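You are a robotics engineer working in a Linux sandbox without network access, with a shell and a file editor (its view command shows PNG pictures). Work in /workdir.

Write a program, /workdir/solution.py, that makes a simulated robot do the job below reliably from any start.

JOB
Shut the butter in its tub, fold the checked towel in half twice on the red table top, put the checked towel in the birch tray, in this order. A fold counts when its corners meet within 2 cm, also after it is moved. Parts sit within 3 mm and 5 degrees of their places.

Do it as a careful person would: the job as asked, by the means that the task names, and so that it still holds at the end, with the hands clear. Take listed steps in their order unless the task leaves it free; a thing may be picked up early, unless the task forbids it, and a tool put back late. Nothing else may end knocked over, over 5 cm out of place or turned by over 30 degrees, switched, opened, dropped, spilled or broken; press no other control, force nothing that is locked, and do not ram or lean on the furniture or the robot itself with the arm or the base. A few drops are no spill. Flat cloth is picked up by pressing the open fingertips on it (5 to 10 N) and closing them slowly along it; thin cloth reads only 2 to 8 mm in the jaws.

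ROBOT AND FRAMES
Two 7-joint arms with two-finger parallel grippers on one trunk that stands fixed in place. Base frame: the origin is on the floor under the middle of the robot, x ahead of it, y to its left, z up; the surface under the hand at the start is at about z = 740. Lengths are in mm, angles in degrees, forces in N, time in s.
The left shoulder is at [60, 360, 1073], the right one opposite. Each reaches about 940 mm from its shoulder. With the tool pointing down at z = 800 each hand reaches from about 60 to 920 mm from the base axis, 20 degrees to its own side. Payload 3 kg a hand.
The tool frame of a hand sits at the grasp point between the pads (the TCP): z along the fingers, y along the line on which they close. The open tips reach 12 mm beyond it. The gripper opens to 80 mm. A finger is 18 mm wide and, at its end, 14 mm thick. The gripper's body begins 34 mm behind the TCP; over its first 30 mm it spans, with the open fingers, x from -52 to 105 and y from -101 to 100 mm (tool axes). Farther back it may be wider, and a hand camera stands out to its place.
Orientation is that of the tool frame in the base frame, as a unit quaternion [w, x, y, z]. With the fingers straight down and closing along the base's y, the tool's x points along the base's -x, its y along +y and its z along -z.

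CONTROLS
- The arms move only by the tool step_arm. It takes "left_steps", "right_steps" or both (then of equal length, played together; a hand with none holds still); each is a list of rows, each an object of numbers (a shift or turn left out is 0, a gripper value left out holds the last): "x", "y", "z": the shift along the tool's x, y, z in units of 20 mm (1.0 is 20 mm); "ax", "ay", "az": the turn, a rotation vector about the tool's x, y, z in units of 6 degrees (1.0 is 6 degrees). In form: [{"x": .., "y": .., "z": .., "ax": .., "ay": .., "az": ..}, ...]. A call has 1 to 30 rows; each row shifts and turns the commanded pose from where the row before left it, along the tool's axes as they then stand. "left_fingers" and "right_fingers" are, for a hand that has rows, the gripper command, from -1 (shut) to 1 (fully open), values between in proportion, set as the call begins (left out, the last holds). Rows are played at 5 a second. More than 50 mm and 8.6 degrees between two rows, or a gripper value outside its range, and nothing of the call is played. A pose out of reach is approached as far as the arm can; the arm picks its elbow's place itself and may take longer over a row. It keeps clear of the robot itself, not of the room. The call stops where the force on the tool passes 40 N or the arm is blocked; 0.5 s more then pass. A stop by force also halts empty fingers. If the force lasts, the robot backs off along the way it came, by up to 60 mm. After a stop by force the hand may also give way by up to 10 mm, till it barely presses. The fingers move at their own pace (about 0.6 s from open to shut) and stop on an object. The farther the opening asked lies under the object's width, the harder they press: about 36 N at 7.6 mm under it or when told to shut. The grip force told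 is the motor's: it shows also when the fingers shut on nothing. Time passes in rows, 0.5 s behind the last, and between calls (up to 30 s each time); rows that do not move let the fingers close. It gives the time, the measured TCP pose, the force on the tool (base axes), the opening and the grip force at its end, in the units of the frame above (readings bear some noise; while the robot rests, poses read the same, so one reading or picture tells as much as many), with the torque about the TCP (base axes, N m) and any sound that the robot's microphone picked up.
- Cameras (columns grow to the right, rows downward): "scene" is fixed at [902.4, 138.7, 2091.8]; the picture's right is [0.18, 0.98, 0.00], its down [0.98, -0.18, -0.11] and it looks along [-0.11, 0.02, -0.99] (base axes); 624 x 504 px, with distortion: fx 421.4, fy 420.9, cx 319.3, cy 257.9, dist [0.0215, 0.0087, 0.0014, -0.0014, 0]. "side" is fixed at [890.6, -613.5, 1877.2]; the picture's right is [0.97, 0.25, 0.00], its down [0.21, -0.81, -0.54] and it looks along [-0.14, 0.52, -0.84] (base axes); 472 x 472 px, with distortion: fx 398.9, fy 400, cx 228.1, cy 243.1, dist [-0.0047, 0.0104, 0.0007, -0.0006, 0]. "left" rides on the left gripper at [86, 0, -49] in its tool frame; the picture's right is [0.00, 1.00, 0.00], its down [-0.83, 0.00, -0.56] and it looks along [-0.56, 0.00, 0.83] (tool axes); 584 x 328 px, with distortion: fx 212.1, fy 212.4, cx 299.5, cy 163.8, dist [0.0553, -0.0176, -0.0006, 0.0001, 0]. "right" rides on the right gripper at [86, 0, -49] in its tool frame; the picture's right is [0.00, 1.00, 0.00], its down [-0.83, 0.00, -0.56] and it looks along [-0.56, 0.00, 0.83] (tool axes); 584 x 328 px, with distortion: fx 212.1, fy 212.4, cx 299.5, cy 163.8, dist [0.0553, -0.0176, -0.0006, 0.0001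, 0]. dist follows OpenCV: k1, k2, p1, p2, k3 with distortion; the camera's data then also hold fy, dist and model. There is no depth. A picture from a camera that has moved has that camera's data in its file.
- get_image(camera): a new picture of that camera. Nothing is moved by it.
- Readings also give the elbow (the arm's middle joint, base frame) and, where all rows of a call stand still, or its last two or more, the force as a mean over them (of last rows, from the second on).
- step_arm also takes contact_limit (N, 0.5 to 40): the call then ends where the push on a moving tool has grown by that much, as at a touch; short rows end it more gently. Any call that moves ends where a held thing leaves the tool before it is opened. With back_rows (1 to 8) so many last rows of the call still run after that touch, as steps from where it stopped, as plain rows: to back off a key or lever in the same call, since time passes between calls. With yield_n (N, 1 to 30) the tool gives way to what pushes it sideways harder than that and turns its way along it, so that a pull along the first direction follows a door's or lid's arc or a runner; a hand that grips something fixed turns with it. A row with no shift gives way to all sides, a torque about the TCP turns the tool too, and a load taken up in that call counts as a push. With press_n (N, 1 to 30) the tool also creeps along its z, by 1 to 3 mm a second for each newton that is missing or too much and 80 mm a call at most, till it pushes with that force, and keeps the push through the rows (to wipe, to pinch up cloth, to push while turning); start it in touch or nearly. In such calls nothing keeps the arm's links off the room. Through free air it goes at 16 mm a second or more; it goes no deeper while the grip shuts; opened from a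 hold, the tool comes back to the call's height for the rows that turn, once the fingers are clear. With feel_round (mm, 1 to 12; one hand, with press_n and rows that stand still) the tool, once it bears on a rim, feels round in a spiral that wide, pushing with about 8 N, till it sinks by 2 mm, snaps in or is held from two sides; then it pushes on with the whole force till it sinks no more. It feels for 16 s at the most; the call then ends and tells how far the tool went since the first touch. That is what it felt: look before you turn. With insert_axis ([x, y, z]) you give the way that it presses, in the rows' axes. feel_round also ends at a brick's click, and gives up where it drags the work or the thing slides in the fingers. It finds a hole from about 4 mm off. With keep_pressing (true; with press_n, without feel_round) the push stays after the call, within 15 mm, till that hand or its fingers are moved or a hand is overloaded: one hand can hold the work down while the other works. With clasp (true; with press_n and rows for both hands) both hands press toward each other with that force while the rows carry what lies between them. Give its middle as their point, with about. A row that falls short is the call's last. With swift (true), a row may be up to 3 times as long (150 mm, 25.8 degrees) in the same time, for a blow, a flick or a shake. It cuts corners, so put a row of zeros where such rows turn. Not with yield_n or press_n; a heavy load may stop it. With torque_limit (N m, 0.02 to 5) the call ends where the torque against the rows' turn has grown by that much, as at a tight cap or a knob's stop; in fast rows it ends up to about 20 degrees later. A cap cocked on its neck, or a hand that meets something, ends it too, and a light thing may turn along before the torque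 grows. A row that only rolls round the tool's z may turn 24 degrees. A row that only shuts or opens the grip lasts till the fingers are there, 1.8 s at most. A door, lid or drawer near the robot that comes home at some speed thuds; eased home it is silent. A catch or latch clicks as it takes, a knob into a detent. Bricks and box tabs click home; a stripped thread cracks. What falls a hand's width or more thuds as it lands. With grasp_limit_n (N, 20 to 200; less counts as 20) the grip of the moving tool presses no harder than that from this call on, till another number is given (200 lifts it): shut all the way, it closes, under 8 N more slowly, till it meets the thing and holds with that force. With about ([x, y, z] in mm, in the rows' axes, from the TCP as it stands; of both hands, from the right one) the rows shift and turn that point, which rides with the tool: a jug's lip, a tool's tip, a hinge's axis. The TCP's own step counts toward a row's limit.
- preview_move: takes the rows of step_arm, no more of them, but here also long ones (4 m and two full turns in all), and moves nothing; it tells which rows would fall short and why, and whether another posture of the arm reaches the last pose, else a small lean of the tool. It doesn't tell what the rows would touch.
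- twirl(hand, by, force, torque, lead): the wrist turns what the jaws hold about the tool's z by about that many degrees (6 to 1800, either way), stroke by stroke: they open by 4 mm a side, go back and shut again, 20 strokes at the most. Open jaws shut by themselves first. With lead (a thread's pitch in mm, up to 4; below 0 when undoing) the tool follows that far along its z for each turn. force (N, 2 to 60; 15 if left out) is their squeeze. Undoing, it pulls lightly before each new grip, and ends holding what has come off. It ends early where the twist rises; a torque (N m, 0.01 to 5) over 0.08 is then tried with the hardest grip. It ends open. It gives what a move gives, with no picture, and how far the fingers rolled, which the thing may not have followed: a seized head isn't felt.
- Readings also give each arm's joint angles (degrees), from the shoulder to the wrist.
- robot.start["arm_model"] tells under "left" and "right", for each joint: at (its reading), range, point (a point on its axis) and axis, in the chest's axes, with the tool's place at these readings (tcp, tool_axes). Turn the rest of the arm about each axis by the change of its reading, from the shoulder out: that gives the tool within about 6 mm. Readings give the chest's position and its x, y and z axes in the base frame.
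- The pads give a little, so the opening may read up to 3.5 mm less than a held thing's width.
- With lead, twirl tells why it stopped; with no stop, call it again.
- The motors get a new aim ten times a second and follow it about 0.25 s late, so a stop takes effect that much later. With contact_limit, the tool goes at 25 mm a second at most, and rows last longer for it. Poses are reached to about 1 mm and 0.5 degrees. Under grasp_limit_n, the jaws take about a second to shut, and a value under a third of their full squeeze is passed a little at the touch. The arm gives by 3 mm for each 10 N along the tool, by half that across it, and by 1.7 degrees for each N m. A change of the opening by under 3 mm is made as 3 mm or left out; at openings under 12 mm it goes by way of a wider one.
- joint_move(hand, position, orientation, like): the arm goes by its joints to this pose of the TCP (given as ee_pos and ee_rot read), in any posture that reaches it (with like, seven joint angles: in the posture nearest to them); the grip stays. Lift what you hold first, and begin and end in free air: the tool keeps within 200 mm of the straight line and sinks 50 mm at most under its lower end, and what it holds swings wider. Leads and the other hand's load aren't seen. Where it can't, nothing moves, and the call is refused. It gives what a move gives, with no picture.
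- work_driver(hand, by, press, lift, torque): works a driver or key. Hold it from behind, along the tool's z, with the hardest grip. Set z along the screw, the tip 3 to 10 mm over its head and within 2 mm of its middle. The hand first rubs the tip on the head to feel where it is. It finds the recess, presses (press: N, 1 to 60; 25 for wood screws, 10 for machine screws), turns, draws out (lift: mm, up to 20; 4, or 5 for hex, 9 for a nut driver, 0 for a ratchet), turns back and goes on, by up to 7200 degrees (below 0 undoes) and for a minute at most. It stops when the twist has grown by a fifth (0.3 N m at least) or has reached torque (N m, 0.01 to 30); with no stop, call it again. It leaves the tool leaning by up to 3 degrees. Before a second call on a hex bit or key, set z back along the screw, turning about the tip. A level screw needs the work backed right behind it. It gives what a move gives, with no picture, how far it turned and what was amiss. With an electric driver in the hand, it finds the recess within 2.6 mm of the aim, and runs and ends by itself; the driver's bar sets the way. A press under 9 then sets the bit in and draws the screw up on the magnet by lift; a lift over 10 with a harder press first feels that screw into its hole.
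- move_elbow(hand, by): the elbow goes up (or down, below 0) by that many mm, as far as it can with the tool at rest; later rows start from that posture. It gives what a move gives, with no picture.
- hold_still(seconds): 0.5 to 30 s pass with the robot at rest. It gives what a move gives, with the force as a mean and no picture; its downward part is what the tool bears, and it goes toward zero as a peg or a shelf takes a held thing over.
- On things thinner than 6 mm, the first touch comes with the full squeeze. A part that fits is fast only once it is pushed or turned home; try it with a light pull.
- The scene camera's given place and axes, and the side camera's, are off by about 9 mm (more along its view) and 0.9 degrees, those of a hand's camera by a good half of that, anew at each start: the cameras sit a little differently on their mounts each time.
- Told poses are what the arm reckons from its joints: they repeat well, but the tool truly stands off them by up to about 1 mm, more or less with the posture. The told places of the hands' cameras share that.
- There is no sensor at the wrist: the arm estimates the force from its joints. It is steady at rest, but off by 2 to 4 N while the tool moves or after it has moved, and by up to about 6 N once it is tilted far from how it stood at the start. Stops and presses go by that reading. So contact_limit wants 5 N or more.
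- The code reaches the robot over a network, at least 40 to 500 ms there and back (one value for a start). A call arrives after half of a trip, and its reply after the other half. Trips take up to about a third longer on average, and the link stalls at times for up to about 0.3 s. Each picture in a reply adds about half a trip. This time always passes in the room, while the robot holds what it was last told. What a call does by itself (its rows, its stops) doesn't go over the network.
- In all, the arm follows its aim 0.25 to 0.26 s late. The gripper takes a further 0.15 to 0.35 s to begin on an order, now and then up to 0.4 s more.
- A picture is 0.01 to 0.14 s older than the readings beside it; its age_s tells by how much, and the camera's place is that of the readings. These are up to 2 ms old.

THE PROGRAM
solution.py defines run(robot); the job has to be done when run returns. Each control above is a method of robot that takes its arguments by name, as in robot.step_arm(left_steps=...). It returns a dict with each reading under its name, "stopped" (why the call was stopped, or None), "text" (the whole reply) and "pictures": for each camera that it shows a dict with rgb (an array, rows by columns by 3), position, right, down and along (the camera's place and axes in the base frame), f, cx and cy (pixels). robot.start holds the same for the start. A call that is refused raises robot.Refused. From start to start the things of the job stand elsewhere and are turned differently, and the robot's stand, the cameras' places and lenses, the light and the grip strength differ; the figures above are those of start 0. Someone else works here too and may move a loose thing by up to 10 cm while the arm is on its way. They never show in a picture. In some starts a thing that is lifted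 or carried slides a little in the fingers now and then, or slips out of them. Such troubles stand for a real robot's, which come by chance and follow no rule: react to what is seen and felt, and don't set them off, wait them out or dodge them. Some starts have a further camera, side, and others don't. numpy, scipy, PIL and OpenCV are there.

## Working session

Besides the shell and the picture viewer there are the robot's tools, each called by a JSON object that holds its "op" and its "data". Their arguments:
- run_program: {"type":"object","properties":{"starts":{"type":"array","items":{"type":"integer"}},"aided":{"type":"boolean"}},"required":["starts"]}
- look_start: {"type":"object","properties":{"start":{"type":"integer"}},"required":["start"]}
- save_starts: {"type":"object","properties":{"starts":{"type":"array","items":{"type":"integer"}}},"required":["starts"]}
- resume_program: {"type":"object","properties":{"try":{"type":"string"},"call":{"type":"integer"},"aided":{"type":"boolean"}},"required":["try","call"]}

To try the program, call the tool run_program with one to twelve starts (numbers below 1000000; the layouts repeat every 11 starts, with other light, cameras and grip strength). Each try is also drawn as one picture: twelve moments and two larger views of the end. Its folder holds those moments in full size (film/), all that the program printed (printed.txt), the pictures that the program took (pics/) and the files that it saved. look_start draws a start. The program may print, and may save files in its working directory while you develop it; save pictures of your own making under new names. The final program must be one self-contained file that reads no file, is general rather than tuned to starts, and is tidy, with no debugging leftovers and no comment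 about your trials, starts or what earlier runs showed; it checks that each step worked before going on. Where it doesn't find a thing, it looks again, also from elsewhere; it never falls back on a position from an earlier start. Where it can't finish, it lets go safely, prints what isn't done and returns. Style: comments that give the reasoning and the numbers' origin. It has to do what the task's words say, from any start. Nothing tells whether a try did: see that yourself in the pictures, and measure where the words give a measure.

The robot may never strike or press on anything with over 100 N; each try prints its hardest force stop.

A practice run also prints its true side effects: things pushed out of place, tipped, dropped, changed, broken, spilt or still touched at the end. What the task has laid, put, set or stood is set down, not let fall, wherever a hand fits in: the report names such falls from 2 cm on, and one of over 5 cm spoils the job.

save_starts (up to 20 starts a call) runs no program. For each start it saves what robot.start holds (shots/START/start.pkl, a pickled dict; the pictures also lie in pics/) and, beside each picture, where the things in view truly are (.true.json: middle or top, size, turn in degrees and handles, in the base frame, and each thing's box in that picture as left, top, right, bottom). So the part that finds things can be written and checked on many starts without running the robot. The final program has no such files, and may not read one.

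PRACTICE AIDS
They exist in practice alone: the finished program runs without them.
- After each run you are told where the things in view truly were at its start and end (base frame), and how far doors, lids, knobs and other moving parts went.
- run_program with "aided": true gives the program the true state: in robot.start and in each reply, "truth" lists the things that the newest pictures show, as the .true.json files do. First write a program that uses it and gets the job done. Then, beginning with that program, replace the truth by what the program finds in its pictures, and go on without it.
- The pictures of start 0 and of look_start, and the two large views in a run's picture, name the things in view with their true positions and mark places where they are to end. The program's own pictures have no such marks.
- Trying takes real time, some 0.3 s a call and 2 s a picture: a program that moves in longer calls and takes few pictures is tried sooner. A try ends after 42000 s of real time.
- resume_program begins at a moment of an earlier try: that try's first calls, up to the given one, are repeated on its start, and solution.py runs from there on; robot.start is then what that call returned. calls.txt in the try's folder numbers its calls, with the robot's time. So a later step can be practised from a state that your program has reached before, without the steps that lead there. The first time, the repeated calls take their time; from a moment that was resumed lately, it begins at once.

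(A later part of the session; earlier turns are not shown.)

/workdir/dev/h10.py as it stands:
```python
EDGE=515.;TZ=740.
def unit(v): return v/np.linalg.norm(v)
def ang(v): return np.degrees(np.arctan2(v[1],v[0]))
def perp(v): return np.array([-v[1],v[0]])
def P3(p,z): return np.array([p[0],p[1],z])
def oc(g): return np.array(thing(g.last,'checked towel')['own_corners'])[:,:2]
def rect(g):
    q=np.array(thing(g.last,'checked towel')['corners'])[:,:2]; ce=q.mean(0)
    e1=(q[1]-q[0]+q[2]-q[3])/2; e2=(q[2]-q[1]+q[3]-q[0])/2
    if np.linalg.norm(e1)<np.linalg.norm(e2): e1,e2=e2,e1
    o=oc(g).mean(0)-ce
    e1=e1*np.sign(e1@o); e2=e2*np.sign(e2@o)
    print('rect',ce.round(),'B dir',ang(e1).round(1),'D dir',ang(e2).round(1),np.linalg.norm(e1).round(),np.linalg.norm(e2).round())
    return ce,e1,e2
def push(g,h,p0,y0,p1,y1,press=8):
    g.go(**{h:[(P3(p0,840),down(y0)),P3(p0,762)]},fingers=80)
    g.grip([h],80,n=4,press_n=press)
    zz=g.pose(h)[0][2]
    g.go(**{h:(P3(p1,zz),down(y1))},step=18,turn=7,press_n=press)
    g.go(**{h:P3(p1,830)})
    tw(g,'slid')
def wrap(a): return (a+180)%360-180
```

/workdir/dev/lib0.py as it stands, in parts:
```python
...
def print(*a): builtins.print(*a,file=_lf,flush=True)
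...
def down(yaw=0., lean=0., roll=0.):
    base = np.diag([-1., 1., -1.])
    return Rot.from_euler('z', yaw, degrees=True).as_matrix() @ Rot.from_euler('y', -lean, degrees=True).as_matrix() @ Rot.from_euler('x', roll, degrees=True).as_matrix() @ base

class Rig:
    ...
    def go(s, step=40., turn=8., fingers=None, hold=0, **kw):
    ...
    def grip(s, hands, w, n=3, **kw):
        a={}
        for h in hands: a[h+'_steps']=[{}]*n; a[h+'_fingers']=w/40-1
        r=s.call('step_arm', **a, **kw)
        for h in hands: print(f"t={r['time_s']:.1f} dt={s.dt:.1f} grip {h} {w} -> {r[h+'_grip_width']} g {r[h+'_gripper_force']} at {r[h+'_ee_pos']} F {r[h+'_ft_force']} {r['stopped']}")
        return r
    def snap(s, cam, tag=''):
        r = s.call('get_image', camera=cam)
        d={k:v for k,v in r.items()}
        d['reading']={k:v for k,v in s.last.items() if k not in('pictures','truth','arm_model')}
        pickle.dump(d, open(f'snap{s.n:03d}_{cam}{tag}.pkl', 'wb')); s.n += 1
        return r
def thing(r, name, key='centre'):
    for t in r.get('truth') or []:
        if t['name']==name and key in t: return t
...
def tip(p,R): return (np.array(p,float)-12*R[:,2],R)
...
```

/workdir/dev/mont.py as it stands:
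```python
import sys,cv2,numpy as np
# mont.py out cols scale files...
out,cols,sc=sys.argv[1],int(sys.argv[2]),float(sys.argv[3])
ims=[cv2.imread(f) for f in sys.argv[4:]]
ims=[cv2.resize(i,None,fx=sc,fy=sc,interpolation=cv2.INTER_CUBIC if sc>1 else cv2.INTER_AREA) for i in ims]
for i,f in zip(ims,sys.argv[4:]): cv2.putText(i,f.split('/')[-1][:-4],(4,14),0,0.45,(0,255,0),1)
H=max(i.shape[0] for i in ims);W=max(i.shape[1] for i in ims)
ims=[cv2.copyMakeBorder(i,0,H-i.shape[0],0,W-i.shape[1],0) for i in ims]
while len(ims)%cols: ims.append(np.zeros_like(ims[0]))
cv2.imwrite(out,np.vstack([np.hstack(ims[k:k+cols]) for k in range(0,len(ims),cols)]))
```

View /workdir/dev/m.png

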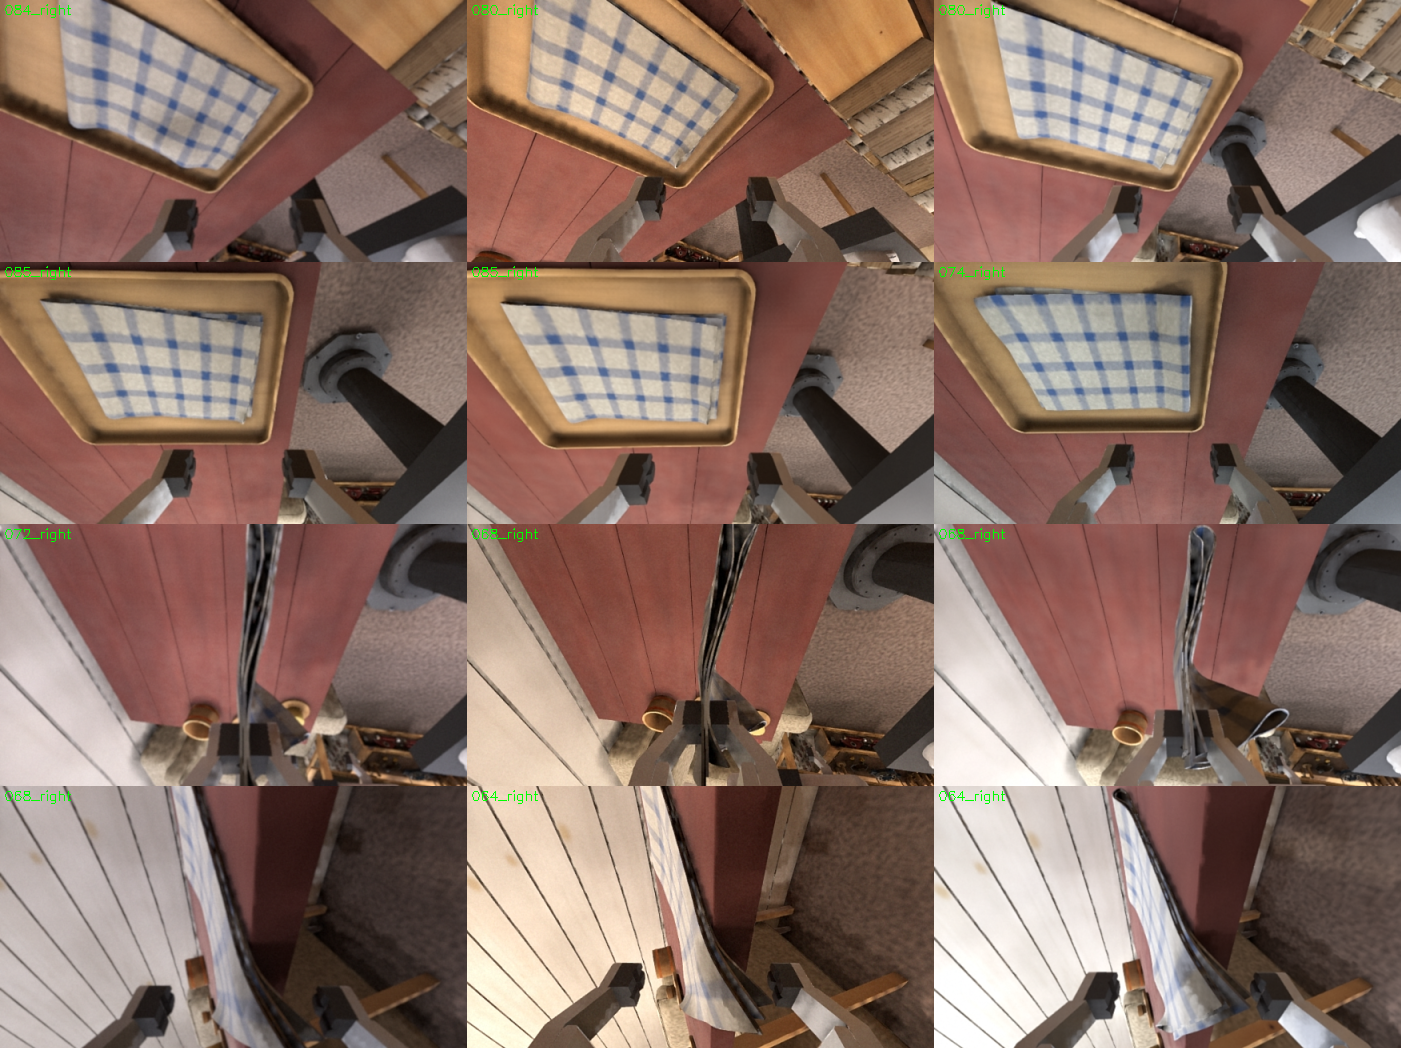

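```bash
cd /workdir; python - <<'EOF'
import pickle,numpy as np
for s in range(20):
    d=pickle.load(open(f'shots/{s}/start.pkl','rb'))
    print(s,d['left_ee_pos'],d['left_ee_rot'],d['right_ee_pos'],d['right_ee_rot'],list(d['pictures']), d['pictures']['scene']['rgb'].shape, round(d['pictures']['scene']['f']), d['pictures']['left']['rgb'].shape, d['pictures']['right']['rgb'].shape)
print({k:(v if k!='rgb' else 0) for k,v in d['pictures']['left'].items()})
print(d.keys())
print(d['text'][:1500])
EOF
python dev/mont.py dev/m.png 2 1.2 $(ls runs/002_start1/pics/*_left.png | sed -n '2,5p')
```

```text
0 [318.6, 691.1, 1005.6] [0.0, 0.0, 1.0, 0.001] [631.2, -125.3, 1029.1] [0.0, 0.002, 1.0, 0.0] ['scene', 'right', 'left', 'side'] (504, 624, 3) 421 (328, 584, 3) (328, 584, 3)
1 [574.3, 284.8, 1090.1] [0.0, 0.0, 1.0, 0.0] [556.3, -113.1, 1079.6] [0.0, 0.0, 1.0, 0.0] ['scene', 'right', 'left', 'side'] (504, 624, 3) 524 (328, 584, 3) (328, 584, 3)
2 [581.8, 379.1, 1097.5] [0.0, 0.0, 1.0, 0.0] [625.0, -217.3, 1062.7] [0.0, 0.0, 1.0, 0.0] ['scene', 'right', 'left', 'side'] (504, 624, 3) 553 (328, 584, 3) (328, 584, 3)
3 [441.8, 321.8, 1092.5] [0.0, 0.0, 1.0, 0.0] [555.7, -142.0, 1019.6] [0.0, 0.0, 1.0, 0.0] ['scene', 'right', 'left', 'side'] (504, 624, 3) 516 (328, 584, 3) (328, 584, 3)
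4 [427.7, 307.1, 1091.3] [-0.001, 0.0, 1.0, -0.001] [660.8, -170.9, 1082.9] [0.0, 0.0, 1.0, 0.0] ['scene', 'right', 'left', 'side'] (504, 624, 3) 418 (328, 584, 3) (328, 584, 3)
5 [559.9, 367.3, 1002.3] [0.0, 0.0, 1.0, 0.0] [631.4, -112.0, 1003.7] [0.0, 0.0, 1.0, 0.0] ['scene', 'right', 'left', 'side'] (504, 624, 3) 485 (328, 584, 3) (328, 584, 3)
6 [521.1, 354.7, 1030.6] [0.0, 0.0, 1.0, 0.0] [497.3, -159.5, 1087.1] [0.0, 0.0, 1.0, 0.0] ['scene', 'right', 'left', 'side'] (504, 624, 3) 438 (328, 584, 3) (328, 584, 3)
7 [602.8, 318.7, 1040.3] [0.0, -0.001, 1.0, 0.0] [510.5, -191.3, 1071.2] [0.0, -0.001, 1.0, 0.0] ['scene', 'right', 'left', 'side'] (504, 624, 3) 535 (328, 584, 3) (328, 584, 3)
8 [432.6, 307.7, 1082.0] [0.0, 0.0, 1.0, 0.0] [635.6, -193.9, 1085.8] [0.001, -0.001, 1.0, 0.0] ['scene', 'right', 'left', 'side'] (504, 624, 3) 405 (328, 584, 3) (328, 584, 3)
9 [321.1, 688.6, 1066.1] [0.0, 0.0, 1.0, 0.0] [506.6, -149.5, 999.3] [0.0, 0.0, 1.0, 0.0] ['scene', 'right', 'left', 'side'] (504, 624, 3) 523 (328, 584, 3) (328, 584, 3)
10 [572.4, 336.1, 1055.7] [0.0, 0.0, 1.0, 0.0] [616.1, -181.8, 1081.4] [-0.001, 0.0, 1.0, 0.0] ['scene', 'right', 'left', 'side'] (504, 624, 3) 511 (328, 584, 3) (328, 584, 3)
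11 [613.4, 317.3, 1084.4] [0.0, 0.0, 1.0, 0.0] [619.6, -123.5, 1069.9] [0.0, 0.0, 1.0, 0.0] ['scene', 'right', 'left', 'side'] (504, 624, 3) 404 (328, 584, 3) (328, 584, 3)
12 [527.7, 373.8, 994.9] [0.0, 0.0, 1.0, 0.0] [548.1, -191.3, 1038.3] [0.0, 0.0, 1.0, 0.0] ['scene', 'right', 'left', 'side'] (504, 624, 3) 443 (328, 584, 3) (328, 584, 3)
13 [320.6, 689.1, 1007.9] [0.0, 0.0, 1.0, 0.0] [502.9, -128.7, 1052.5] [-0.001, 0.0, 1.0, 0.0] ['scene', 'right', 'left', 'side'] (504, 624, 3) 484 (328, 584, 3) (328, 584, 3)
14 [475.6, 231.4, 1085.9] [0.0, 0.0, 1.0, 0.0] [549.6, -137.1, 1020.7] [0.0, 0.0, 1.0, 0.0] ['scene', 'right', 'left', 'side'] (504, 624, 3) 401 (328, 584, 3) (328, 584, 3)
15 [574.4, 310.4, 1020.4] [0.0, 0.0, 1.0, 0.0] [675.0, -106.9, 1078.8] [0.0, 0.0, 1.0, 0.0] ['scene', 'right', 'left', 'side'] (504, 624, 3) 470 (328, 584, 3) (328, 584, 3)
16 [462.4, 338.2, 1045.1] [0.0, 0.0, 1.0, 0.0] [605.3, -157.2, 1084.0] [0.0, 0.0, 1.0, 0.0] ['scene', 'right', 'left', 'side'] (504, 624, 3) 528 (328, 584, 3) (328, 584, 3)
17 [531.5, 346.9, 991.6] [-0.001, -0.002, 1.0, -0.001] [603.5, -201.8, 1021.2] [0.0, 0.0, 1.0, 0.0] ['scene', 'right', 'left', 'side'] (504, 624, 3) 487 (328, 584, 3) (328, 584, 3)
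18 [536.3, 332.1, 1049.0] [0.001, 0.001, 1.0, 0.0] [625.0, -106.9, 1009.0] [0.0, 0.0, 1.0, 0.0] ['scene', 'right', 'left', 'side'] (504, 624, 3) 499 (328, 584, 3) (328, 584, 3)
19 [459.5, 331.5, 1095.5] [-0.001, 0.001, 1.0, 0.001] [561.5, -134.9, 1002.6] [0.0, 0.0, 1.0, -0.001] ['scene', 'right', 'left', 'side'] (504, 624, 3) 424 (328, 584, 3) (328, 584, 3)
{'position': array([ 372.3,  332.3, 1145. ]), 'right': array([0.0017, 1.    , 0.0024]), 'down': array([ 0.8282, -0.0027,  0.5606]), 'along': array([ 0.5606,  0.001 , -0.8282]), 'f': 212.1, 'cx': 299.5, 'cy': 163.8, 'fy': 212.4, 'dist': array([ 0.0553, -0.0176, -0.0006,  0.0001,  0.    ]), 'model': 'radial', 'age_s': 0.044, 'rgb': 0}
dict_keys(['stopped', 'text', 'time_s', 'left_ee_pos', 'left_ee_rot', 'left_ft_force', 'left_torque', 'left_grip_width', 'left_gripper_force', 'left_joint angles', 'left_elbow', 'right_ee_pos', 'right_ee_rot', 'right_ft_force', 'right_torque', 'right_grip_width', 'right_gripper_force', 'right_joint angles', 'right_elbow', 'chest position', 'chest axes', 'pictures', 'arm_model'])
time_s: 0.0
left_ee_pos: [459.5, 331.5, 1095.5]
left_ee_rot: [-0.001, 0.001, 1.0, 0.001]
left_ft_force: [0.0, 0.0, 0.0]
left_torque: [0.0, 0.0, 0.0]
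left_grip_width: 79.9
left_gripper_force: 0.0
left_joint angles: [2.3, -26.9, 1.6, 142.2, 0.7, 64.8, 3.4]
left_elbow: [-9.9, 360.2, 1392.0]
right_ee_pos: [561.5, -134.9, 1002.6]
right_ee_rot: [0.0, 0.0, 1.0, -0.001]
right_ft_force: [0.0, 0.0, 0.0]
right_torque: [0.0, 0.0, 0.0]
right_grip_width: 79.9
right_gripper_force: 0.1
right_joint angles: [18.9, 4.7, 5.4, 123.3, -0.6, 52.0, 24.7]
right_elbow: [159.9, -318.0, 1381.2]
chest position: [-0.1, -0.0, 1073.0]
chest axes: [[1.0, 0.0, 0.0], [0.0, 1.0, 0.0], [0.0, 0.0, 1.0]]
```

View /workdir/dev/m.png

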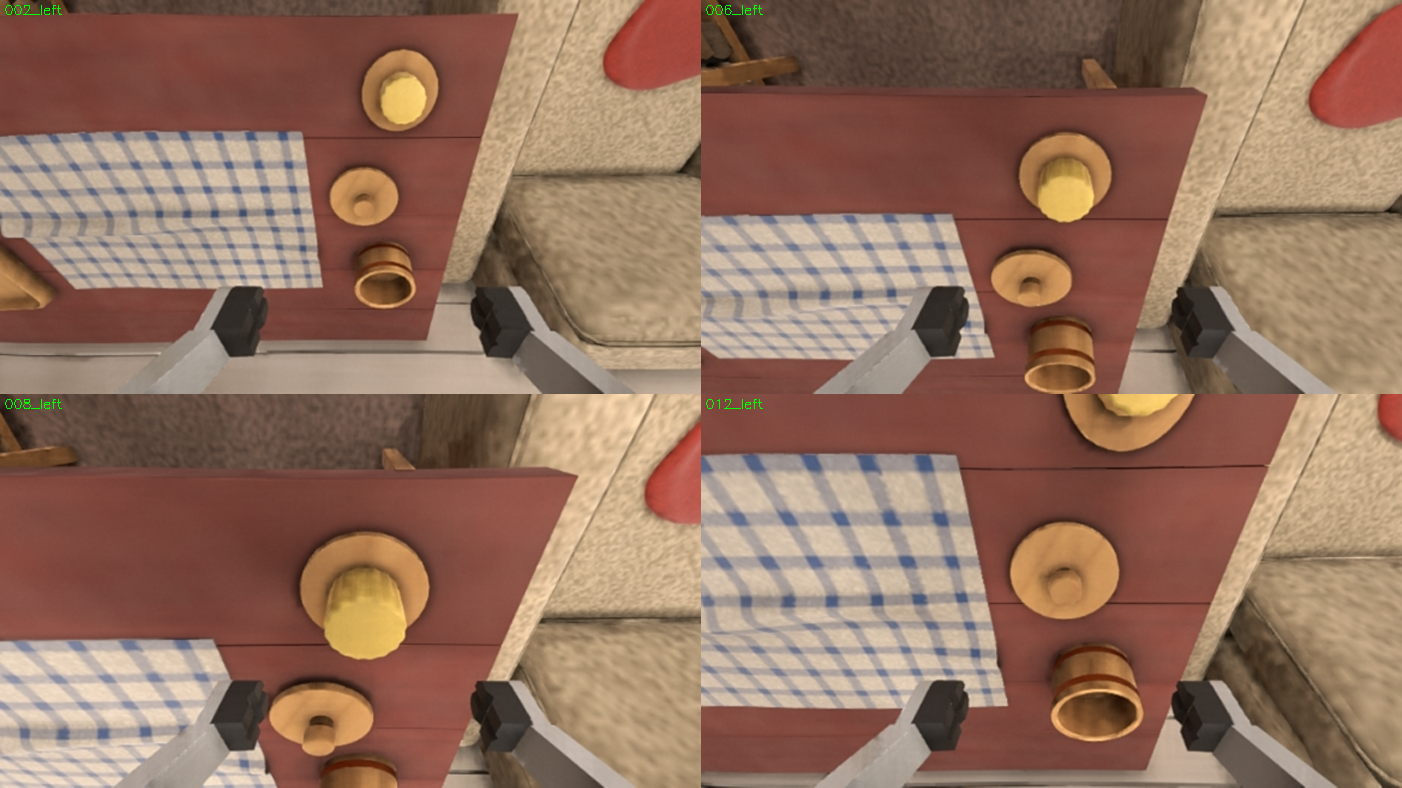

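```bash
cd /workdir; cat dev/h10.py > dev/e13.py; cat >> dev/e13.py <<'EOF'
def st(g,tag):
    o=[]
    for n in ('fluted butter pat','butter tub lid','butter tub'):
        t=thing(g.last,n)
        if t: o.append((n[-3:],t['centre'],t['tilt'],{k:v for k,v in t.items() if k not in('name','centre','size','yaw','tilt','foot_top_z','box')}))
    print('ST',tag,o)
def loc(g,n):
    return np.array(thing(g.last,n)['centre'])
def run(robot):
    g=Rig(robot); k=int(robot.start['pictures']['scene']['position'][0]*10)%6
    V=dict(dz=[10,14,18][k%3],op=[4,8][k//3]); print('VARIANT',V)
    pickle.dump(dict(robot.start),open('start.pkl','wb'))
    g.go(left=([640,190,1030],down(0,-8)),right=([640,-210,1030],down(0,-8)),hold=1)
    g.snap('left','_c');g.snap('right','_c');g.snap('scene')
    for yaw,lean,p in ((0,0,(700,160,900)),(-85,-10,(720,150,900)),(-170,0,(700,160,900)),(-60,12,(660,200,930))):
        g.go(left=([p[0],p[1],p[2]],down(yaw,lean)),right=([p[0],-p[1],p[2]],down(-yaw,lean)),hold=1)
        g.snap('left','_c');g.snap('right','_c')
    g.go(left=([640,300,980],down(0,0)),right=([560,-330,980],down(0,0)))
    g.snap('left','_o');g.snap('right','_o')
    b=loc(g,'fluted butter pat');t=loc(g,'butter tub');l=loc(g,'butter tub lid')
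    lean=max(0,(np.hypot(t[0]-60,t[1]-360)-780)/3.6); R=down(0,lean); print('lean',lean)
    def T(p,z): return tip(P3(p,z),R)
    g.go(left=T(b,870),fingers=70,hold=1);g.snap('left','_b');st(g,'above')
    b=loc(g,'fluted butter pat');z=784-V['dz']
    g.go(left=T(b,800));g.go(left=T(b,z),contact_limit=8)
    g.grip(['left'],0,n=6,grasp_limit_n=20);st(g,'gripped');w=g.last['left_grip_width']
    g.go(left=T(b,860),hold=1);st(g,'lifted');g.snap('left','_hb')
    g.go(left=T(t,900),hold=1);g.snap('left','_t');t=loc(g,'butter tub')
    g.go(left=T(t,835),hold=1);g.snap('left','_t');st(g,'over')
    g.go(left=T(t,z-6),contact_limit=6);st(g,'down');g.snap('left','_in')
    g.grip(['left'],w+V['op'],n=4);st(g,'opened')
    g.go(left=T(t,830),step=15);st(g,'out')
    g.go(left=T(t+[30,0,0],900),fingers=60,hold=1);g.snap('left','_bt')
    l=loc(g,'butter tub lid')
    g.go(left=T(l,870),hold=1);g.snap('left','_l');l=loc(g,'butter tub lid')
    g.go(left=T(l,795));g.go(left=T(l,763),contact_limit=8)
    g.grip(['left'],0,n=6,grasp_limit_n=200);st(g,'lid gripped')
    g.go(left=T(l,860),hold=1);st(g,'lifted');g.snap('left','_hl')
    t=loc(g,'butter tub')
    g.go(left=T(t,930),hold=1);g.snap('left','_tl');t=loc(g,'butter tub')
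    g.go(left=T(t,835),hold=1);st(g,'over')
    g.go(left=T(t,800),contact_limit=6);st(g,'down')
    r=g.grip(['left'],0,n=6,press_n=15);st(g,'pressed');print(r['text'])
    g.grip(['left'],50,n=3);st(g,'opened')
    g.go(left=T(t,920),hold=1);g.snap('left','_e');st(g,'end')
EOF
cat dev/lib0.py dev/e13.py > solution.py; python -c "import solution"; rm -f log.txt
```

```text
(no output)
```

{"op": "run_program", "data": {"starts": [12,20,21,22,24,25,26,27,28,29,30,34], "aided": true}}

```text
start 12: the program ran to its end; ended at 64 s after 51 calls; force stops 0; side effects: fresh butter broken; picture: runs/015_start12/film.png
truly, at the start (base frame, mm): butter tub middle [860.0, 335.0, 770.0], turned -53.0 degrees; fluted butter pat middle [580.0, 341.0, 766.0], turned -80.0 degrees; butter tub lid middle [719.0, 302.0, 759.0], turned -82.0 degrees; checked towel middle [780.0, -5.0, 742.0], its own corners [[631.0, -233.0, 741.0], [929.0, -232.0, 741.0], [933.0, 224.0, 741.0], [625.0, 224.0, 741.0]], 98% lying open; red table top top [820.0, -55.0, 740.0], turned -90.0 degrees; birch tray top [810.0, -401.0, 745.0], turned -84.0 degrees; round butter board middle [580.0, 341.0, 744.0], turned -80.0 degrees; birch tray middle [810.0, -401.0, 754.0], turned -84.0 degrees
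truly, at the end (base frame, mm): butter tub middle [860.0, 335.0, 770.0], turned -53.0 degrees; fluted butter pat middle [861.0, 335.0, 770.0], turned -81.0 degrees; butter tub lid middle [860.0, 335.0, 812.0], turned -81.0 degrees; checked towel middle [780.0, -5.0, 742.0], its own corners [[631.0, -233.0, 741.0], [929.0, -232.0, 741.0], [933.0, 224.0, 741.0], [625.0, 224.0, 741.0]], 98% lying open; red table top top [820.0, -55.0, 740.0], turned -90.0 degrees; birch tray top [810.0, -401.0, 745.0], turned -84.0 degrees; round butter board middle [580.0, 341.0, 744.0], turned -80.0 degrees; birch tray middle [810.0, -401.0, 754.0], turned -84.0 degrees

start 20: the program ran to its end; ended at 65 s after 51 calls; force stops 0; side effects: none; picture: runs/015_start20/film.png
truly, at the start (base frame, mm): butter tub middle [830.0, 351.0, 770.0], turned -97.0 degrees; fluted butter pat middle [599.0, 314.0, 766.0], turned -98.0 degrees; butter tub lid middle [710.0, 330.0, 759.0], turned -90.0 degrees; checked towel middle [780.0, -5.0, 742.0], its own corners [[631.0, -233.0, 741.0], [929.0, -232.0, 741.0], [933.0, 224.0, 741.0], [625.0, 224.0, 741.0]], 98% lying open; red table top top [820.0, -55.0, 740.0], turned -90.0 degrees; birch tray top [769.0, -420.0, 745.0], turned -89.0 degrees; round butter board middle [599.0, 314.0, 744.0], turned -98.0 degrees
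truly, at the end (base frame, mm): butter tub middle [831.0, 351.0, 770.0], turned -95.0 degrees; fluted butter pat middle [832.0, 352.0, 770.0], turned -98.0 degrees; butter tub lid middle [831.0, 351.0, 812.0], turned -90.0 degrees; checked towel middle [780.0, -5.0, 742.0], its own corners [[631.0, -233.0, 741.0], [929.0, -232.0, 741.0], [933.0, 224.0, 741.0], [625.0, 224.0, 741.0]], 98% lying open; red table top top [820.0, -55.0, 740.0], turned -90.0 degrees; birch tray top [769.0, -420.0, 745.0], turned -89.0 degrees; round butter board middle [599.0, 314.0, 744.0], turned -98.0 degrees; birch tray middle [769.0, -420.0, 754.0], turned -89.0 degrees

start 21: the program ran to its end; ended at 57 s after 51 calls; force stops 0; side effects: none; picture: runs/015_start21/film.png
truly, at the start (base frame, mm): butter tub middle [851.0, 370.0, 770.0], turned -109.0 degrees; fluted butter pat middle [590.0, 354.0, 766.0], turned -101.0 degrees; butter tub lid middle [724.0, 372.0, 759.0], turned -87.0 degrees; checked towel middle [780.0, -5.0, 742.0], its own corners [[631.0, -233.0, 741.0], [929.0, -232.0, 741.0], [933.0, 224.0, 741.0], [625.0, 224.0, 741.0]], 98% lying open; red table top top [820.0, -55.0, 740.0], turned -90.0 degrees; birch tray top [769.0, -416.0, 745.0], turned -88.0 degrees; round butter board middle [590.0, 354.0, 744.0], turned -101.0 degrees; birch tray middle [769.0, -416.0, 754.0], turned -88.0 degrees
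truly, at the end (base frame, mm): butter tub middle [851.0, 371.0, 770.0], turned -109.0 degrees; fluted butter pat middle [854.0, 374.0, 770.0], turned -98.0 degrees; butter tub lid middle [723.0, 372.0, 759.0], turned -85.0 degrees; checked towel middle [780.0, -5.0, 742.0], its own corners [[631.0, -233.0, 741.0], [929.0, -232.0, 741.0], [933.0, 224.0, 741.0], [625.0, 224.0, 741.0]], 98% lying open; red table top top [820.0, -55.0, 740.0], turned -90.0 degrees; birch tray top [769.0, -416.0, 745.0], turned -88.0 degrees; round butter board middle [590.0, 354.0, 744.0], turned -101.0 degrees; birch tray middle [769.0, -416.0, 754.0], turned -88.0 degrees

start 22: the program ran to its end; ended at 60 s after 51 calls; force stops 0; side effects: fresh butter broken; picture: runs/015_start22/film.png
truly, at the start (base frame, mm): butter tub middle [840.0, 356.0, 770.0], turned -112.0 degrees; fluted butter pat middle [579.0, 287.0, 766.0], turned -77.0 degrees; butter tub lid middle [704.0, 378.0, 759.0], turned -96.0 degrees; checked towel middle [780.0, -5.0, 742.0], its own corners [[631.0, -233.0, 741.0], [929.0, -232.0, 741.0], [933.0, 224.0, 741.0], [625.0, 224.0, 741.0]], 98% lying open; red table top top [820.0, -55.0, 740.0], turned -90.0 degrees; birch tray top [799.0, -399.0, 745.0], turned -93.0 degrees; birch tray middle [799.0, -399.0, 754.0], turned -93.0 degrees
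truly, at the end (base frame, mm): butter tub middle [840.0, 356.0, 770.0], turned -112.0 degrees; fluted butter pat middle [839.0, 355.0, 770.0], turned -77.0 degrees; butter tub lid middle [840.0, 356.0, 812.0], turned -96.0 degrees; checked towel middle [780.0, -5.0, 742.0], its own corners [[631.0, -233.0, 741.0], [929.0, -232.0, 741.0], [933.0, 224.0, 741.0], [625.0, 224.0, 741.0]], 98% lying open; red table top top [820.0, -55.0, 740.0], turned -90.0 degrees; birch tray top [799.0, -399.0, 745.0], turned -93.0 degrees; round butter board middle [579.0, 287.0, 744.0], turned -77.0 degrees; birch tray middle [799.0, -399.0, 754.0], turned -93.0 degrees

start 24: the program ran to its end; ended at 77 s after 51 calls; force stops 1, the hardest at 40 N; side effects: none; picture: runs/015_start24/film.png
truly, at the start (base frame, mm): butter tub middle [848.0, 311.0, 770.0], turned -70.0 degrees; fluted butter pat middle [583.0, 322.0, 766.0], turned -89.0 degrees; butter tub lid middle [713.0, 372.0, 759.0], turned -81.0 degrees; checked towel middle [780.0, -5.0, 742.0], its own corners [[631.0, -233.0, 741.0], [929.0, -232.0, 741.0], [933.0, 224.0, 741.0], [625.0, 224.0, 741.0]], 98% lying open; red table top top [820.0, -55.0, 740.0], turned -90.0 degrees; birch tray top [711.0, -382.0, 745.0], turned -92.0 degrees; round butter board middle [583.0, 322.0, 744.0], turned -89.0 degrees; birch tray middle [711.0, -382.0, 754.0], turned -92.0 degrees
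truly, at the end (base frame, mm): butter tub middle [846.0, 310.0, 770.0], turned -68.0 degrees; fluted butter pat middle [850.0, 310.0, 770.0], turned -85.0 degrees; butter tub lid middle [710.0, 362.0, 759.0], turned -80.0 degrees; checked towel middle [780.0, -5.0, 742.0], its own corners [[631.0, -233.0, 741.0], [929.0, -232.0, 741.0], [933.0, 224.0, 741.0], [625.0, 224.0, 741.0]], 98% lying open; red table top top [820.0, -55.0, 740.0], turned -90.0 degrees; birch tray top [711.0, -382.0, 745.0], turned -92.0 degrees; birch tray middle [711.0, -382.0, 754.0], turned -92.0 degrees; round butter board middle [583.0, 322.0, 744.0], turned -89.0 degrees

start 25: the program ran to its end; ended at 77 s after 51 calls; force stops 0; side effects: fresh butter broken; picture: runs/015_start25/film.png
truly, at the start (base frame, mm): butter tub middle [850.0, 339.0, 770.0], turned -54.0 degrees; fluted butter pat middle [592.0, 304.0, 766.0], turned -72.0 degrees; butter tub lid middle [711.0, 342.0, 759.0], turned -90.0 degrees; checked towel middle [780.0, -5.0, 742.0], its own corners [[631.0, -233.0, 741.0], [929.0, -232.0, 741.0], [933.0, 224.0, 741.0], [625.0, 224.0, 741.0]], 98% lying open; red table top top [820.0, -55.0, 740.0], turned -90.0 degrees; birch tray top [765.0, -398.0, 745.0], turned -99.0 degrees; birch tray middle [765.0, -398.0, 754.0], turned -99.0 degrees
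truly, at the end (base frame, mm): butter tub middle [851.0, 340.0, 770.0], turned -55.0 degrees; fluted butter pat middle [851.0, 339.0, 770.0], turned -73.0 degrees; butter tub lid middle [851.0, 340.0, 812.0], turned -90.0 degrees; checked towel middle [780.0, -5.0, 742.0], its own corners [[631.0, -233.0, 741.0], [929.0, -232.0, 741.0], [933.0, 224.0, 741.0], [625.0, 224.0, 741.0]], 98% lying open; red table top top [820.0, -55.0, 740.0], turned -90.0 degrees; birch tray top [765.0, -398.0, 745.0], turned -99.0 degrees; round butter board middle [592.0, 304.0, 744.0], turned -72.0 degrees; birch tray middle [765.0, -398.0, 754.0], turned -99.0 degrees

start 26: the program ran to its end; ended at 67 s after 51 calls; force stops 0; side effects: fresh butter broken; picture: runs/015_start26/film.png
truly, at the start (base frame, mm): butter tub middle [853.0, 336.0, 770.0], turned -69.0 degrees; fluted butter pat middle [583.0, 374.0, 766.0], turned -94.0 degrees; butter tub lid middle [711.0, 365.0, 759.0], turned -83.0 degrees; checked towel middle [780.0, -5.0, 742.0], its own corners [[631.0, -233.0, 741.0], [929.0, -232.0, 741.0], [933.0, 224.0, 741.0], [625.0, 224.0, 741.0]], 98% lying open; red table top top [820.0, -55.0, 740.0], turned -90.0 degrees; birch tray top [728.0, -390.0, 745.0], turned -76.0 degrees; round butter board middle [583.0, 374.0, 744.0], turned -94.0 degrees; birch tray middle [728.0, -390.0, 754.0], turned -76.0 degrees
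truly, at the end (base frame, mm): butter tub middle [855.0, 337.0, 770.0], turned -70.0 degrees; fluted butter pat middle [855.0, 337.0, 770.0], turned -94.0 degrees; butter tub lid middle [855.0, 337.0, 811.0], turned -83.0 degrees; checked towel middle [780.0, -5.0, 742.0], its own corners [[631.0, -233.0, 741.0], [929.0, -232.0, 741.0], [933.0, 224.0, 741.0], [625.0, 224.0, 741.0]], 98% lying open; red table top top [820.0, -55.0, 740.0], turned -90.0 degrees; birch tray top [728.0, -390.0, 745.0], turned -76.0 degrees; birch tray middle [728.0, -390.0, 754.0], turned -76.0 degrees; round butter board middle [583.0, 374.0, 744.0], turned -94.0 degrees

start 27: the program ran to its end; ended at 76 s after 51 calls; force stops 0; side effects: fresh butter broken; picture: runs/015_start27/film.png
truly, at the start (base frame, mm): butter tub middle [843.0, 362.0, 770.0], turned -118.0 degrees; fluted butter pat middle [591.0, 373.0, 766.0], turned -88.0 degrees; butter tub lid middle [710.0, 330.0, 759.0], turned -90.0 degrees; checked towel middle [780.0, -5.0, 742.0], its own corners [[631.0, -233.0, 741.0], [929.0, -232.0, 741.0], [933.0, 224.0, 741.0], [625.0, 224.0, 741.0]], 98% lying open; red table top top [820.0, -55.0, 740.0], turned -90.0 degrees; birch tray top [699.0, -407.0, 745.0], turned -93.0 degrees
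truly, at the end (base frame, mm): butter tub middle [844.0, 362.0, 770.0], turned -118.0 degrees; fluted butter pat middle [855.0, 367.0, 770.0], turned -81.0 degrees; butter tub lid middle [844.0, 362.0, 812.0], turned -90.0 degrees; checked towel middle [780.0, -5.0, 742.0], its own corners [[631.0, -233.0, 741.0], [929.0, -232.0, 741.0], [933.0, 224.0, 741.0], [625.0, 224.0, 741.0]], 98% lying open; red table top top [820.0, -55.0, 740.0], turned -90.0 degrees; birch tray top [699.0, -407.0, 745.0], turned -93.0 degrees; birch tray middle [699.0, -407.0, 754.0], turned -93.0 degrees; round butter board middle [591.0, 373.0, 744.0], turned -88.0 degrees

start 28: the program ran to its end; ended at 57 s after 51 calls; force stops 0; side effects: fresh butter broken; picture: runs/015_start28/film.png
truly, at the start (base frame, mm): butter tub middle [865.0, 340.0, 770.0], turned -80.0 degrees; fluted butter pat middle [592.0, 327.0, 766.0], turned -82.0 degrees; butter tub lid middle [707.0, 294.0, 759.0], turned -96.0 degrees; checked towel middle [780.0, -5.0, 742.0], its own corners [[631.0, -233.0, 741.0], [929.0, -232.0, 741.0], [933.0, 224.0, 741.0], [625.0, 224.0, 741.0]], 98% lying open; red table top top [820.0, -55.0, 740.0], turned -90.0 degrees; birch tray top [736.0, -360.0, 745.0], turned -92.0 degrees; round butter board middle [592.0, 327.0, 744.0], turned -82.0 degrees; birch tray middle [736.0, -360.0, 754.0], turned -92.0 degrees
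truly, at the end (base frame, mm): butter tub middle [864.0, 341.0, 770.0], turned -82.0 degrees; fluted butter pat middle [866.0, 341.0, 770.0], turned -82.0 degrees; butter tub lid middle [864.0, 341.0, 812.0], turned -96.0 degrees; checked towel middle [780.0, -5.0, 742.0], its own corners [[631.0, -233.0, 741.0], [929.0, -232.0, 741.0], [933.0, 224.0, 741.0], [625.0, 224.0, 741.0]], 98% lying open; red table top top [820.0, -55.0, 740.0], turned -90.0 degrees; birch tray top [736.0, -360.0, 745.0], turned -92.0 degrees; birch tray middle [736.0, -360.0, 754.0], turned -92.0 degrees; round butter board middle [592.0, 327.0, 744.0], turned -82.0 degrees

start 29: the program ran to its end; ended at 68 s after 51 calls; force stops 0; side effects: none; picture: runs/015_start29/film.png
truly, at the start (base frame, mm): butter tub middle [840.0, 325.0, 770.0], turned -83.0 degrees; fluted butter pat middle [571.0, 274.0, 766.0], turned -89.0 degrees; butter tub lid middle [688.0, 344.0, 759.0], turned -103.0 degrees; checked towel middle [780.0, -5.0, 742.0], its own corners [[631.0, -233.0, 741.0], [929.0, -232.0, 741.0], [933.0, 224.0, 741.0], [625.0, 224.0, 741.0]], 98% lying open; red table top top [820.0, -55.0, 740.0], turned -90.0 degrees; birch tray top [740.0, -403.0, 745.0], turned -84.0 degrees; round butter board middle [571.0, 274.0, 744.0], turned -89.0 degrees; birch tray middle [740.0, -403.0, 754.0], turned -84.0 degrees
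truly, at the end (base frame, mm): butter tub middle [841.0, 327.0, 770.0], turned -84.0 degrees; fluted butter pat middle [840.0, 330.0, 770.0], turned -84.0 degrees; butter tub lid middle [841.0, 327.0, 811.0], turned -102.0 degrees; checked towel middle [780.0, -5.0, 742.0], its own corners [[631.0, -233.0, 741.0], [929.0, -232.0, 741.0], [933.0, 224.0, 741.0], [625.0, 224.0, 741.0]], 98% lying open; red table top top [820.0, -55.0, 740.0], turned -90.0 degrees; birch tray top [740.0, -403.0, 745.0], turned -84.0 degrees; birch tray middle [740.0, -403.0, 754.0], turned -84.0 degrees; round butter board middle [571.0, 274.0, 744.0], turned -89.0 degrees

start 30: the program ran to its end; ended at 60 s after 51 calls; force stops 0; side effects: fresh butter broken; picture: runs/015_start30/film.png
truly, at the start (base frame, mm): butter tub middle [862.0, 368.0, 770.0], turned -68.0 degrees; fluted butter pat middle [590.0, 306.0, 766.0], turned -119.0 degrees; butter tub lid middle [729.0, 362.0, 759.0], turned -79.0 degrees; checked towel middle [780.0, -5.0, 742.0], its own corners [[631.0, -233.0, 741.0], [929.0, -232.0, 741.0], [933.0, 224.0, 741.0], [625.0, 224.0, 741.0]], 98% lying open; red table top top [820.0, -55.0, 740.0], turned -90.0 degrees; birch tray top [692.0, -371.0, 745.0], turned -87.0 degrees; round butter board middle [590.0, 306.0, 744.0], turned -119.0 degrees; birch tray middle [692.0, -371.0, 754.0], turned -87.0 degrees
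truly, at the end (base frame, mm): butter tub middle [860.0, 367.0, 770.0], turned -66.0 degrees; fluted butter pat middle [862.0, 368.0, 770.0], turned -119.0 degrees; butter tub lid middle [729.0, 359.0, 759.0], turned -81.0 degrees; checked towel middle [780.0, -5.0, 742.0], its own corners [[631.0, -233.0, 741.0], [929.0, -232.0, 741.0], [933.0, 224.0, 741.0], [625.0, 224.0, 741.0]], 98% lying open; red table top top [820.0, -55.0, 740.0], turned -90.0 degrees; birch tray top [692.0, -371.0, 745.0], turned -87.0 degrees; birch tray middle [692.0, -371.0, 754.0], turned -87.0 degrees; round butter board middle [590.0, 306.0, 744.0], turned -119.0 degrees

start 34: the program ran to its end; ended at 66 s after 51 calls; force stops 0; side effects: none; picture: runs/015_start34/film.png
truly, at the start (base frame, mm): butter tub middle [860.0, 335.0, 770.0], turned -53.0 degrees; fluted butter pat middle [580.0, 341.0, 766.0], turned -80.0 degrees; butter tub lid middle [719.0, 302.0, 759.0], turned -82.0 degrees; checked towel middle [780.0, -5.0, 742.0], its own corners [[631.0, -233.0, 741.0], [929.0, -232.0, 741.0], [933.0, 224.0, 741.0], [625.0, 224.0, 741.0]], 98% lying open; red table top top [820.0, -55.0, 740.0], turned -90.0 degrees; birch tray top [810.0, -401.0, 745.0], turned -84.0 degrees; round butter board middle [580.0, 341.0, 744.0], turned -80.0 degrees; birch tray middle [810.0, -401.0, 754.0], turned -84.0 degrees
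truly, at the end (base frame, mm): butter tub middle [863.0, 335.0, 770.0], turned -49.0 degrees; fluted butter pat middle [861.0, 335.0, 770.0], turned -75.0 degrees; butter tub lid middle [862.0, 327.0, 816.0], turned -67.0 degrees; checked towel middle [780.0, -5.0, 742.0], its own corners [[631.0, -233.0, 741.0], [929.0, -232.0, 741.0], [933.0, 224.0, 741.0], [625.0, 224.0, 741.0]], 98% lying open; red table top top [820.0, -55.0, 740.0], turned -90.0 degrees; birch tray top [810.0, -401.0, 745.0], turned -84.0 degrees; round butter board middle [580.0, 341.0, 744.0], turned -80.0 degrees; birch tray middle [810.0, -401.0, 754.0], turned -84.0 degrees
```

```bash
cd /workdir; cat runs/015_start20/log.txt | cut -c1-220 | tail -62
```

```text
t=19.6 dt=5.9 right at [ 560.3 -330.2  979.3] err [ 0.3 -0.2 -0.7] 0.3 F [0.0, -0.3, 0.3] w 80.0 g 0.1 
lean 0
t=21.7 dt=2.8 left at [598.9 314.2 882.1] err [-0.1  0.2  0.1] 0.2 F [1.6, 0.2, 0.2] w 70.0 g 0.1 
ST above [('pat', [599.0, 314.0, 766.0], 0, {}), ('lid', [710.0, 330.0, 759.0], 0, {}), ('tub', [830.0, 351.0, 770.0], 0, {})]
t=23.1 dt=2.2 left at [599.5 314.8 812.2] err [0.5 0.8 0.2] 0.3 F [1.7, 1.8, -1.2] w 70.0 g 0.1 
t=25.3 dt=3.7 left at [598.4 313.5 781.8] err [-0.6 -0.5 -0.2] 0.4 F [1.8, 0.6, -0.6] w 70.0 g 0.2 
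t=28.4 dt=7.6 grip left 0 -> 39.6 g 17.9 at [598.3, 313.8, 781.6] F [0.4, 1.3, 0.1] None
ST gripped [('pat', [599.0, 314.0, 766.0], 0, {}), ('lid', [710.0, 330.0, 759.0], 0, {}), ('tub', [830.0, 351.0, 770.0], 0, {})]
t=30.1 dt=5.6 left at [598.4 313.4 872.3] err [-0.6 -0.6  0.3] 0.1 F [1.7, -0.2, -1.5] w 39.6 g 17.5 
ST lifted [('pat', [600.0, 313.0, 857.0], 0, {}), ('lid', [710.0, 330.0, 759.0], 0, {}), ('tub', [830.0, 351.0, 770.0], 0, {})]
t=32.5 dt=6.6 left at [830.1 351.1 911.9] err [ 0.1  0.1 -0.1] 0.1 F [0.9, 2.4, -1.0] w 39.6 g 17.5 
t=34.1 dt=4.1 left at [830.5 350.9 847.6] err [ 0.5 -0.1  0.6] 0.2 F [0.5, 0.9, -1.2] w 39.6 g 17.6 
ST over [('pat', [832.0, 351.0, 832.0], 0, {}), ('lid', [710.0, 330.0, 759.0], 0, {}), ('tub', [830.0, 351.0, 770.0], 0, {})]
STOP stopped in row 2 (left hand): the force on the tool changed by as much as was asked; the commanded pose now lies on the row's line, as far along as the tool got
t=38.1 dt=11.5 left at [830.  351.3 785.8] err [0.  0.3 9.8] 0.3 F [1.8, 1.0, 1.2] w 39.6 g 17.0 
ST down [('pat', [831.0, 351.0, 770.0], 0, {}), ('lid', [710.0, 330.0, 759.0], 0, {}), ('tub', [830.0, 351.0, 770.0], 0, {})]
t=40.3 dt=8.4 grip left 43.6 -> 43.0 g 0.1 at [830.4, 350.9, 787.1] F [2.6, 0.7, 3.1] None
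ST opened [('pat', [831.0, 351.0, 770.0], 0, {}), ('lid', [710.0, 330.0, 759.0], 0, {}), ('tub', [830.0, 351.0, 770.0], 0, {})]
t=41.8 dt=4.4 left at [829.6 350.9 839.4] err [-0.4 -0.1 -2.6] 0.4 F [1.2, 1.5, -1.5] w 43.6 g 0.0 
ST out [('pat', [831.0, 352.0, 770.0], 0, {}), ('lid', [710.0, 330.0, 759.0], 0, {}), ('tub', [830.0, 351.0, 770.0], 0, {})]
t=43.1 dt=2.6 left at [859.9 351.6 912.9] err [-0.1  0.6  0.9] 0.2 F [0.3, -0.7, -1.5] w 59.6 g 0.2 
t=45.3 dt=3.5 left at [709.4 330.3 882.4] err [-0.6  0.3  0.4] 0.3 F [1.8, 1.9, -0.3] w 59.6 g 0.1 
t=46.7 dt=2.2 left at [709.7 329.7 807.3] err [-0.3 -0.3  0.3] 0.6 F [0.6, 1.0, -0.7] w 59.6 g 0.0 
t=48.7 dt=4.9 left at [709.7 329.9 774.2] err [-0.3 -0.1 -0.8] 0.0 F [0.6, 1.5, 0.9] w 59.6 g 0.0 
t=51.1 dt=5.8 grip left 0 -> 26.4 g 38.7 at [709.8, 329.9, 774.6] F [0.7, 1.4, 1.1] None
ST lid gripped [('pat', [831.0, 352.0, 770.0], 0, {}), ('lid', [710.0, 330.0, 759.0], 0, {}), ('tub', [830.0, 351.0, 770.0], 0, {})]
t=52.6 dt=4.8 left at [710.1 330.  872. ] err [0.1 0.  0. ] 0.1 F [0.9, 0.4, -1.6] w 26.4 g 38.7 
ST lifted [('pat', [831.0, 352.0, 770.0], 0, {}), ('lid', [710.0, 330.0, 856.0], 0, {}), ('tub', [830.0, 351.0, 770.0], 0, {})]
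t=54.6 dt=4.8 left at [830.8 350.3 940.7] err [ 0.8 -0.7 -1.3] 0.2 F [1.0, 0.7, -1.4] w 26.4 g 39.4 
t=56.5 dt=5.0 left at [829.6 351.1 847.2] err [-0.4  0.1  0.2] 0.1 F [1.8, 0.4, -1.7] w 26.4 g 38.7 
ST over [('pat', [831.0, 352.0, 770.0], 0, {}), ('lid', [830.0, 351.0, 832.0], 0, {}), ('tub', [830.0, 351.0, 770.0], 0, {})]
STOP stopped in row 1 (left hand): the force on the tool changed by as much as was asked; the commanded pose now lies on the row's line, as far along as the tool got
t=58.4 dt=5.5 left at [830.2 351.5 827.8] err [ 0.2  0.5 15.8] 0.1 F [1.4, 1.9, -0.5] w 26.4 g 38.6 
ST down [('pat', [831.0, 352.0, 770.0], 0, {}), ('lid', [830.0, 351.0, 812.0], 0, {}), ('tub', [830.0, 351.0, 770.0], 0, {})]
t=60.3 dt=5.1 grip left 0 -> 26.4 g 38.7 at [831.0, 351.1, 827.4] F [-3.8, 2.3, 13.8] None
ST pressed [('pat', [831.0, 352.0, 770.0], 0, {}), ('lid', [831.0, 351.0, 812.0], 0, {}), ('tub', [830.0, 351.0, 770.0], 0, {})]
time_s: 60.3
left_ee_pos: [831.0, 351.1, 827.4]
left_ee_rot: [0.001, 0.0, 1.0, 0.0]
left_ft_force: [-3.8, 2.3, 13.8]
left_mean force: [-3.62, 2.22, 12.39]
left_torque: [-0.11, 0.19, -0.05]
left_grip_width: 26.4
left_gripper_force: 38.7
left_joint angles: [-2.7, 59.0, 5.4, 62.8, -5.5, 58.3, 3.0]
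left_elbow: [373.0, 367.0, 1165.0]
right_ee_pos: [559.5, -330.3, 979.3]
right_ee_rot: [0.0, 0.0, 1.0, 0.001]
right_ft_force: [0.5, 0.4, 0.3]
right_mean force: [0.53, 0.37, 0.31]
right_torque: [-0.12, 0.0, -0.03]
right_grip_width: 80.0
right_gripper_force: 0.1
right_joint angles: [-3.4, -0.9, 6.8, 134.4, 0.3, 46.5, 3.1]
right_elbow: [137.1, -355.0, 1389.9]
left joints allow a turn about the tool's z of: [230.0, -130.0]
chest position: [-0.6, -0.1, 1072.7]
chest axes: [[1.0, 0.0, 0.0005], [0.0, 1.0, 0.0002], [-0.0005, -0.0002, 1.0]]
t=62.9 dt=5.6 grip left 50 -> 50.4 g 0.1 at [830.9, 351.1, 827.8] F [0.9, 2.5, -0.2] None
ST opened [('pat', [832.0, 352.0, 770.0], 0, {}), ('lid', [831.0, 351.0, 812.0], 0, {}), ('tub', [831.0, 351.0, 770.0], 0, {})]
t=64.3 dt=3.4 left at [828.6 351.1 922.2] err [-1.4  0.1 -9.8] 0.0 F [-0.1, -0.2, -1.1] w 50.4 g 0.1 
ST end [('pat', [832.0, 352.0, 770.0], 0, {}), ('lid', [831.0, 351.0, 812.0], 0, {}), ('tub', [831.0, 351.0, 770.0], 0, {})]
```

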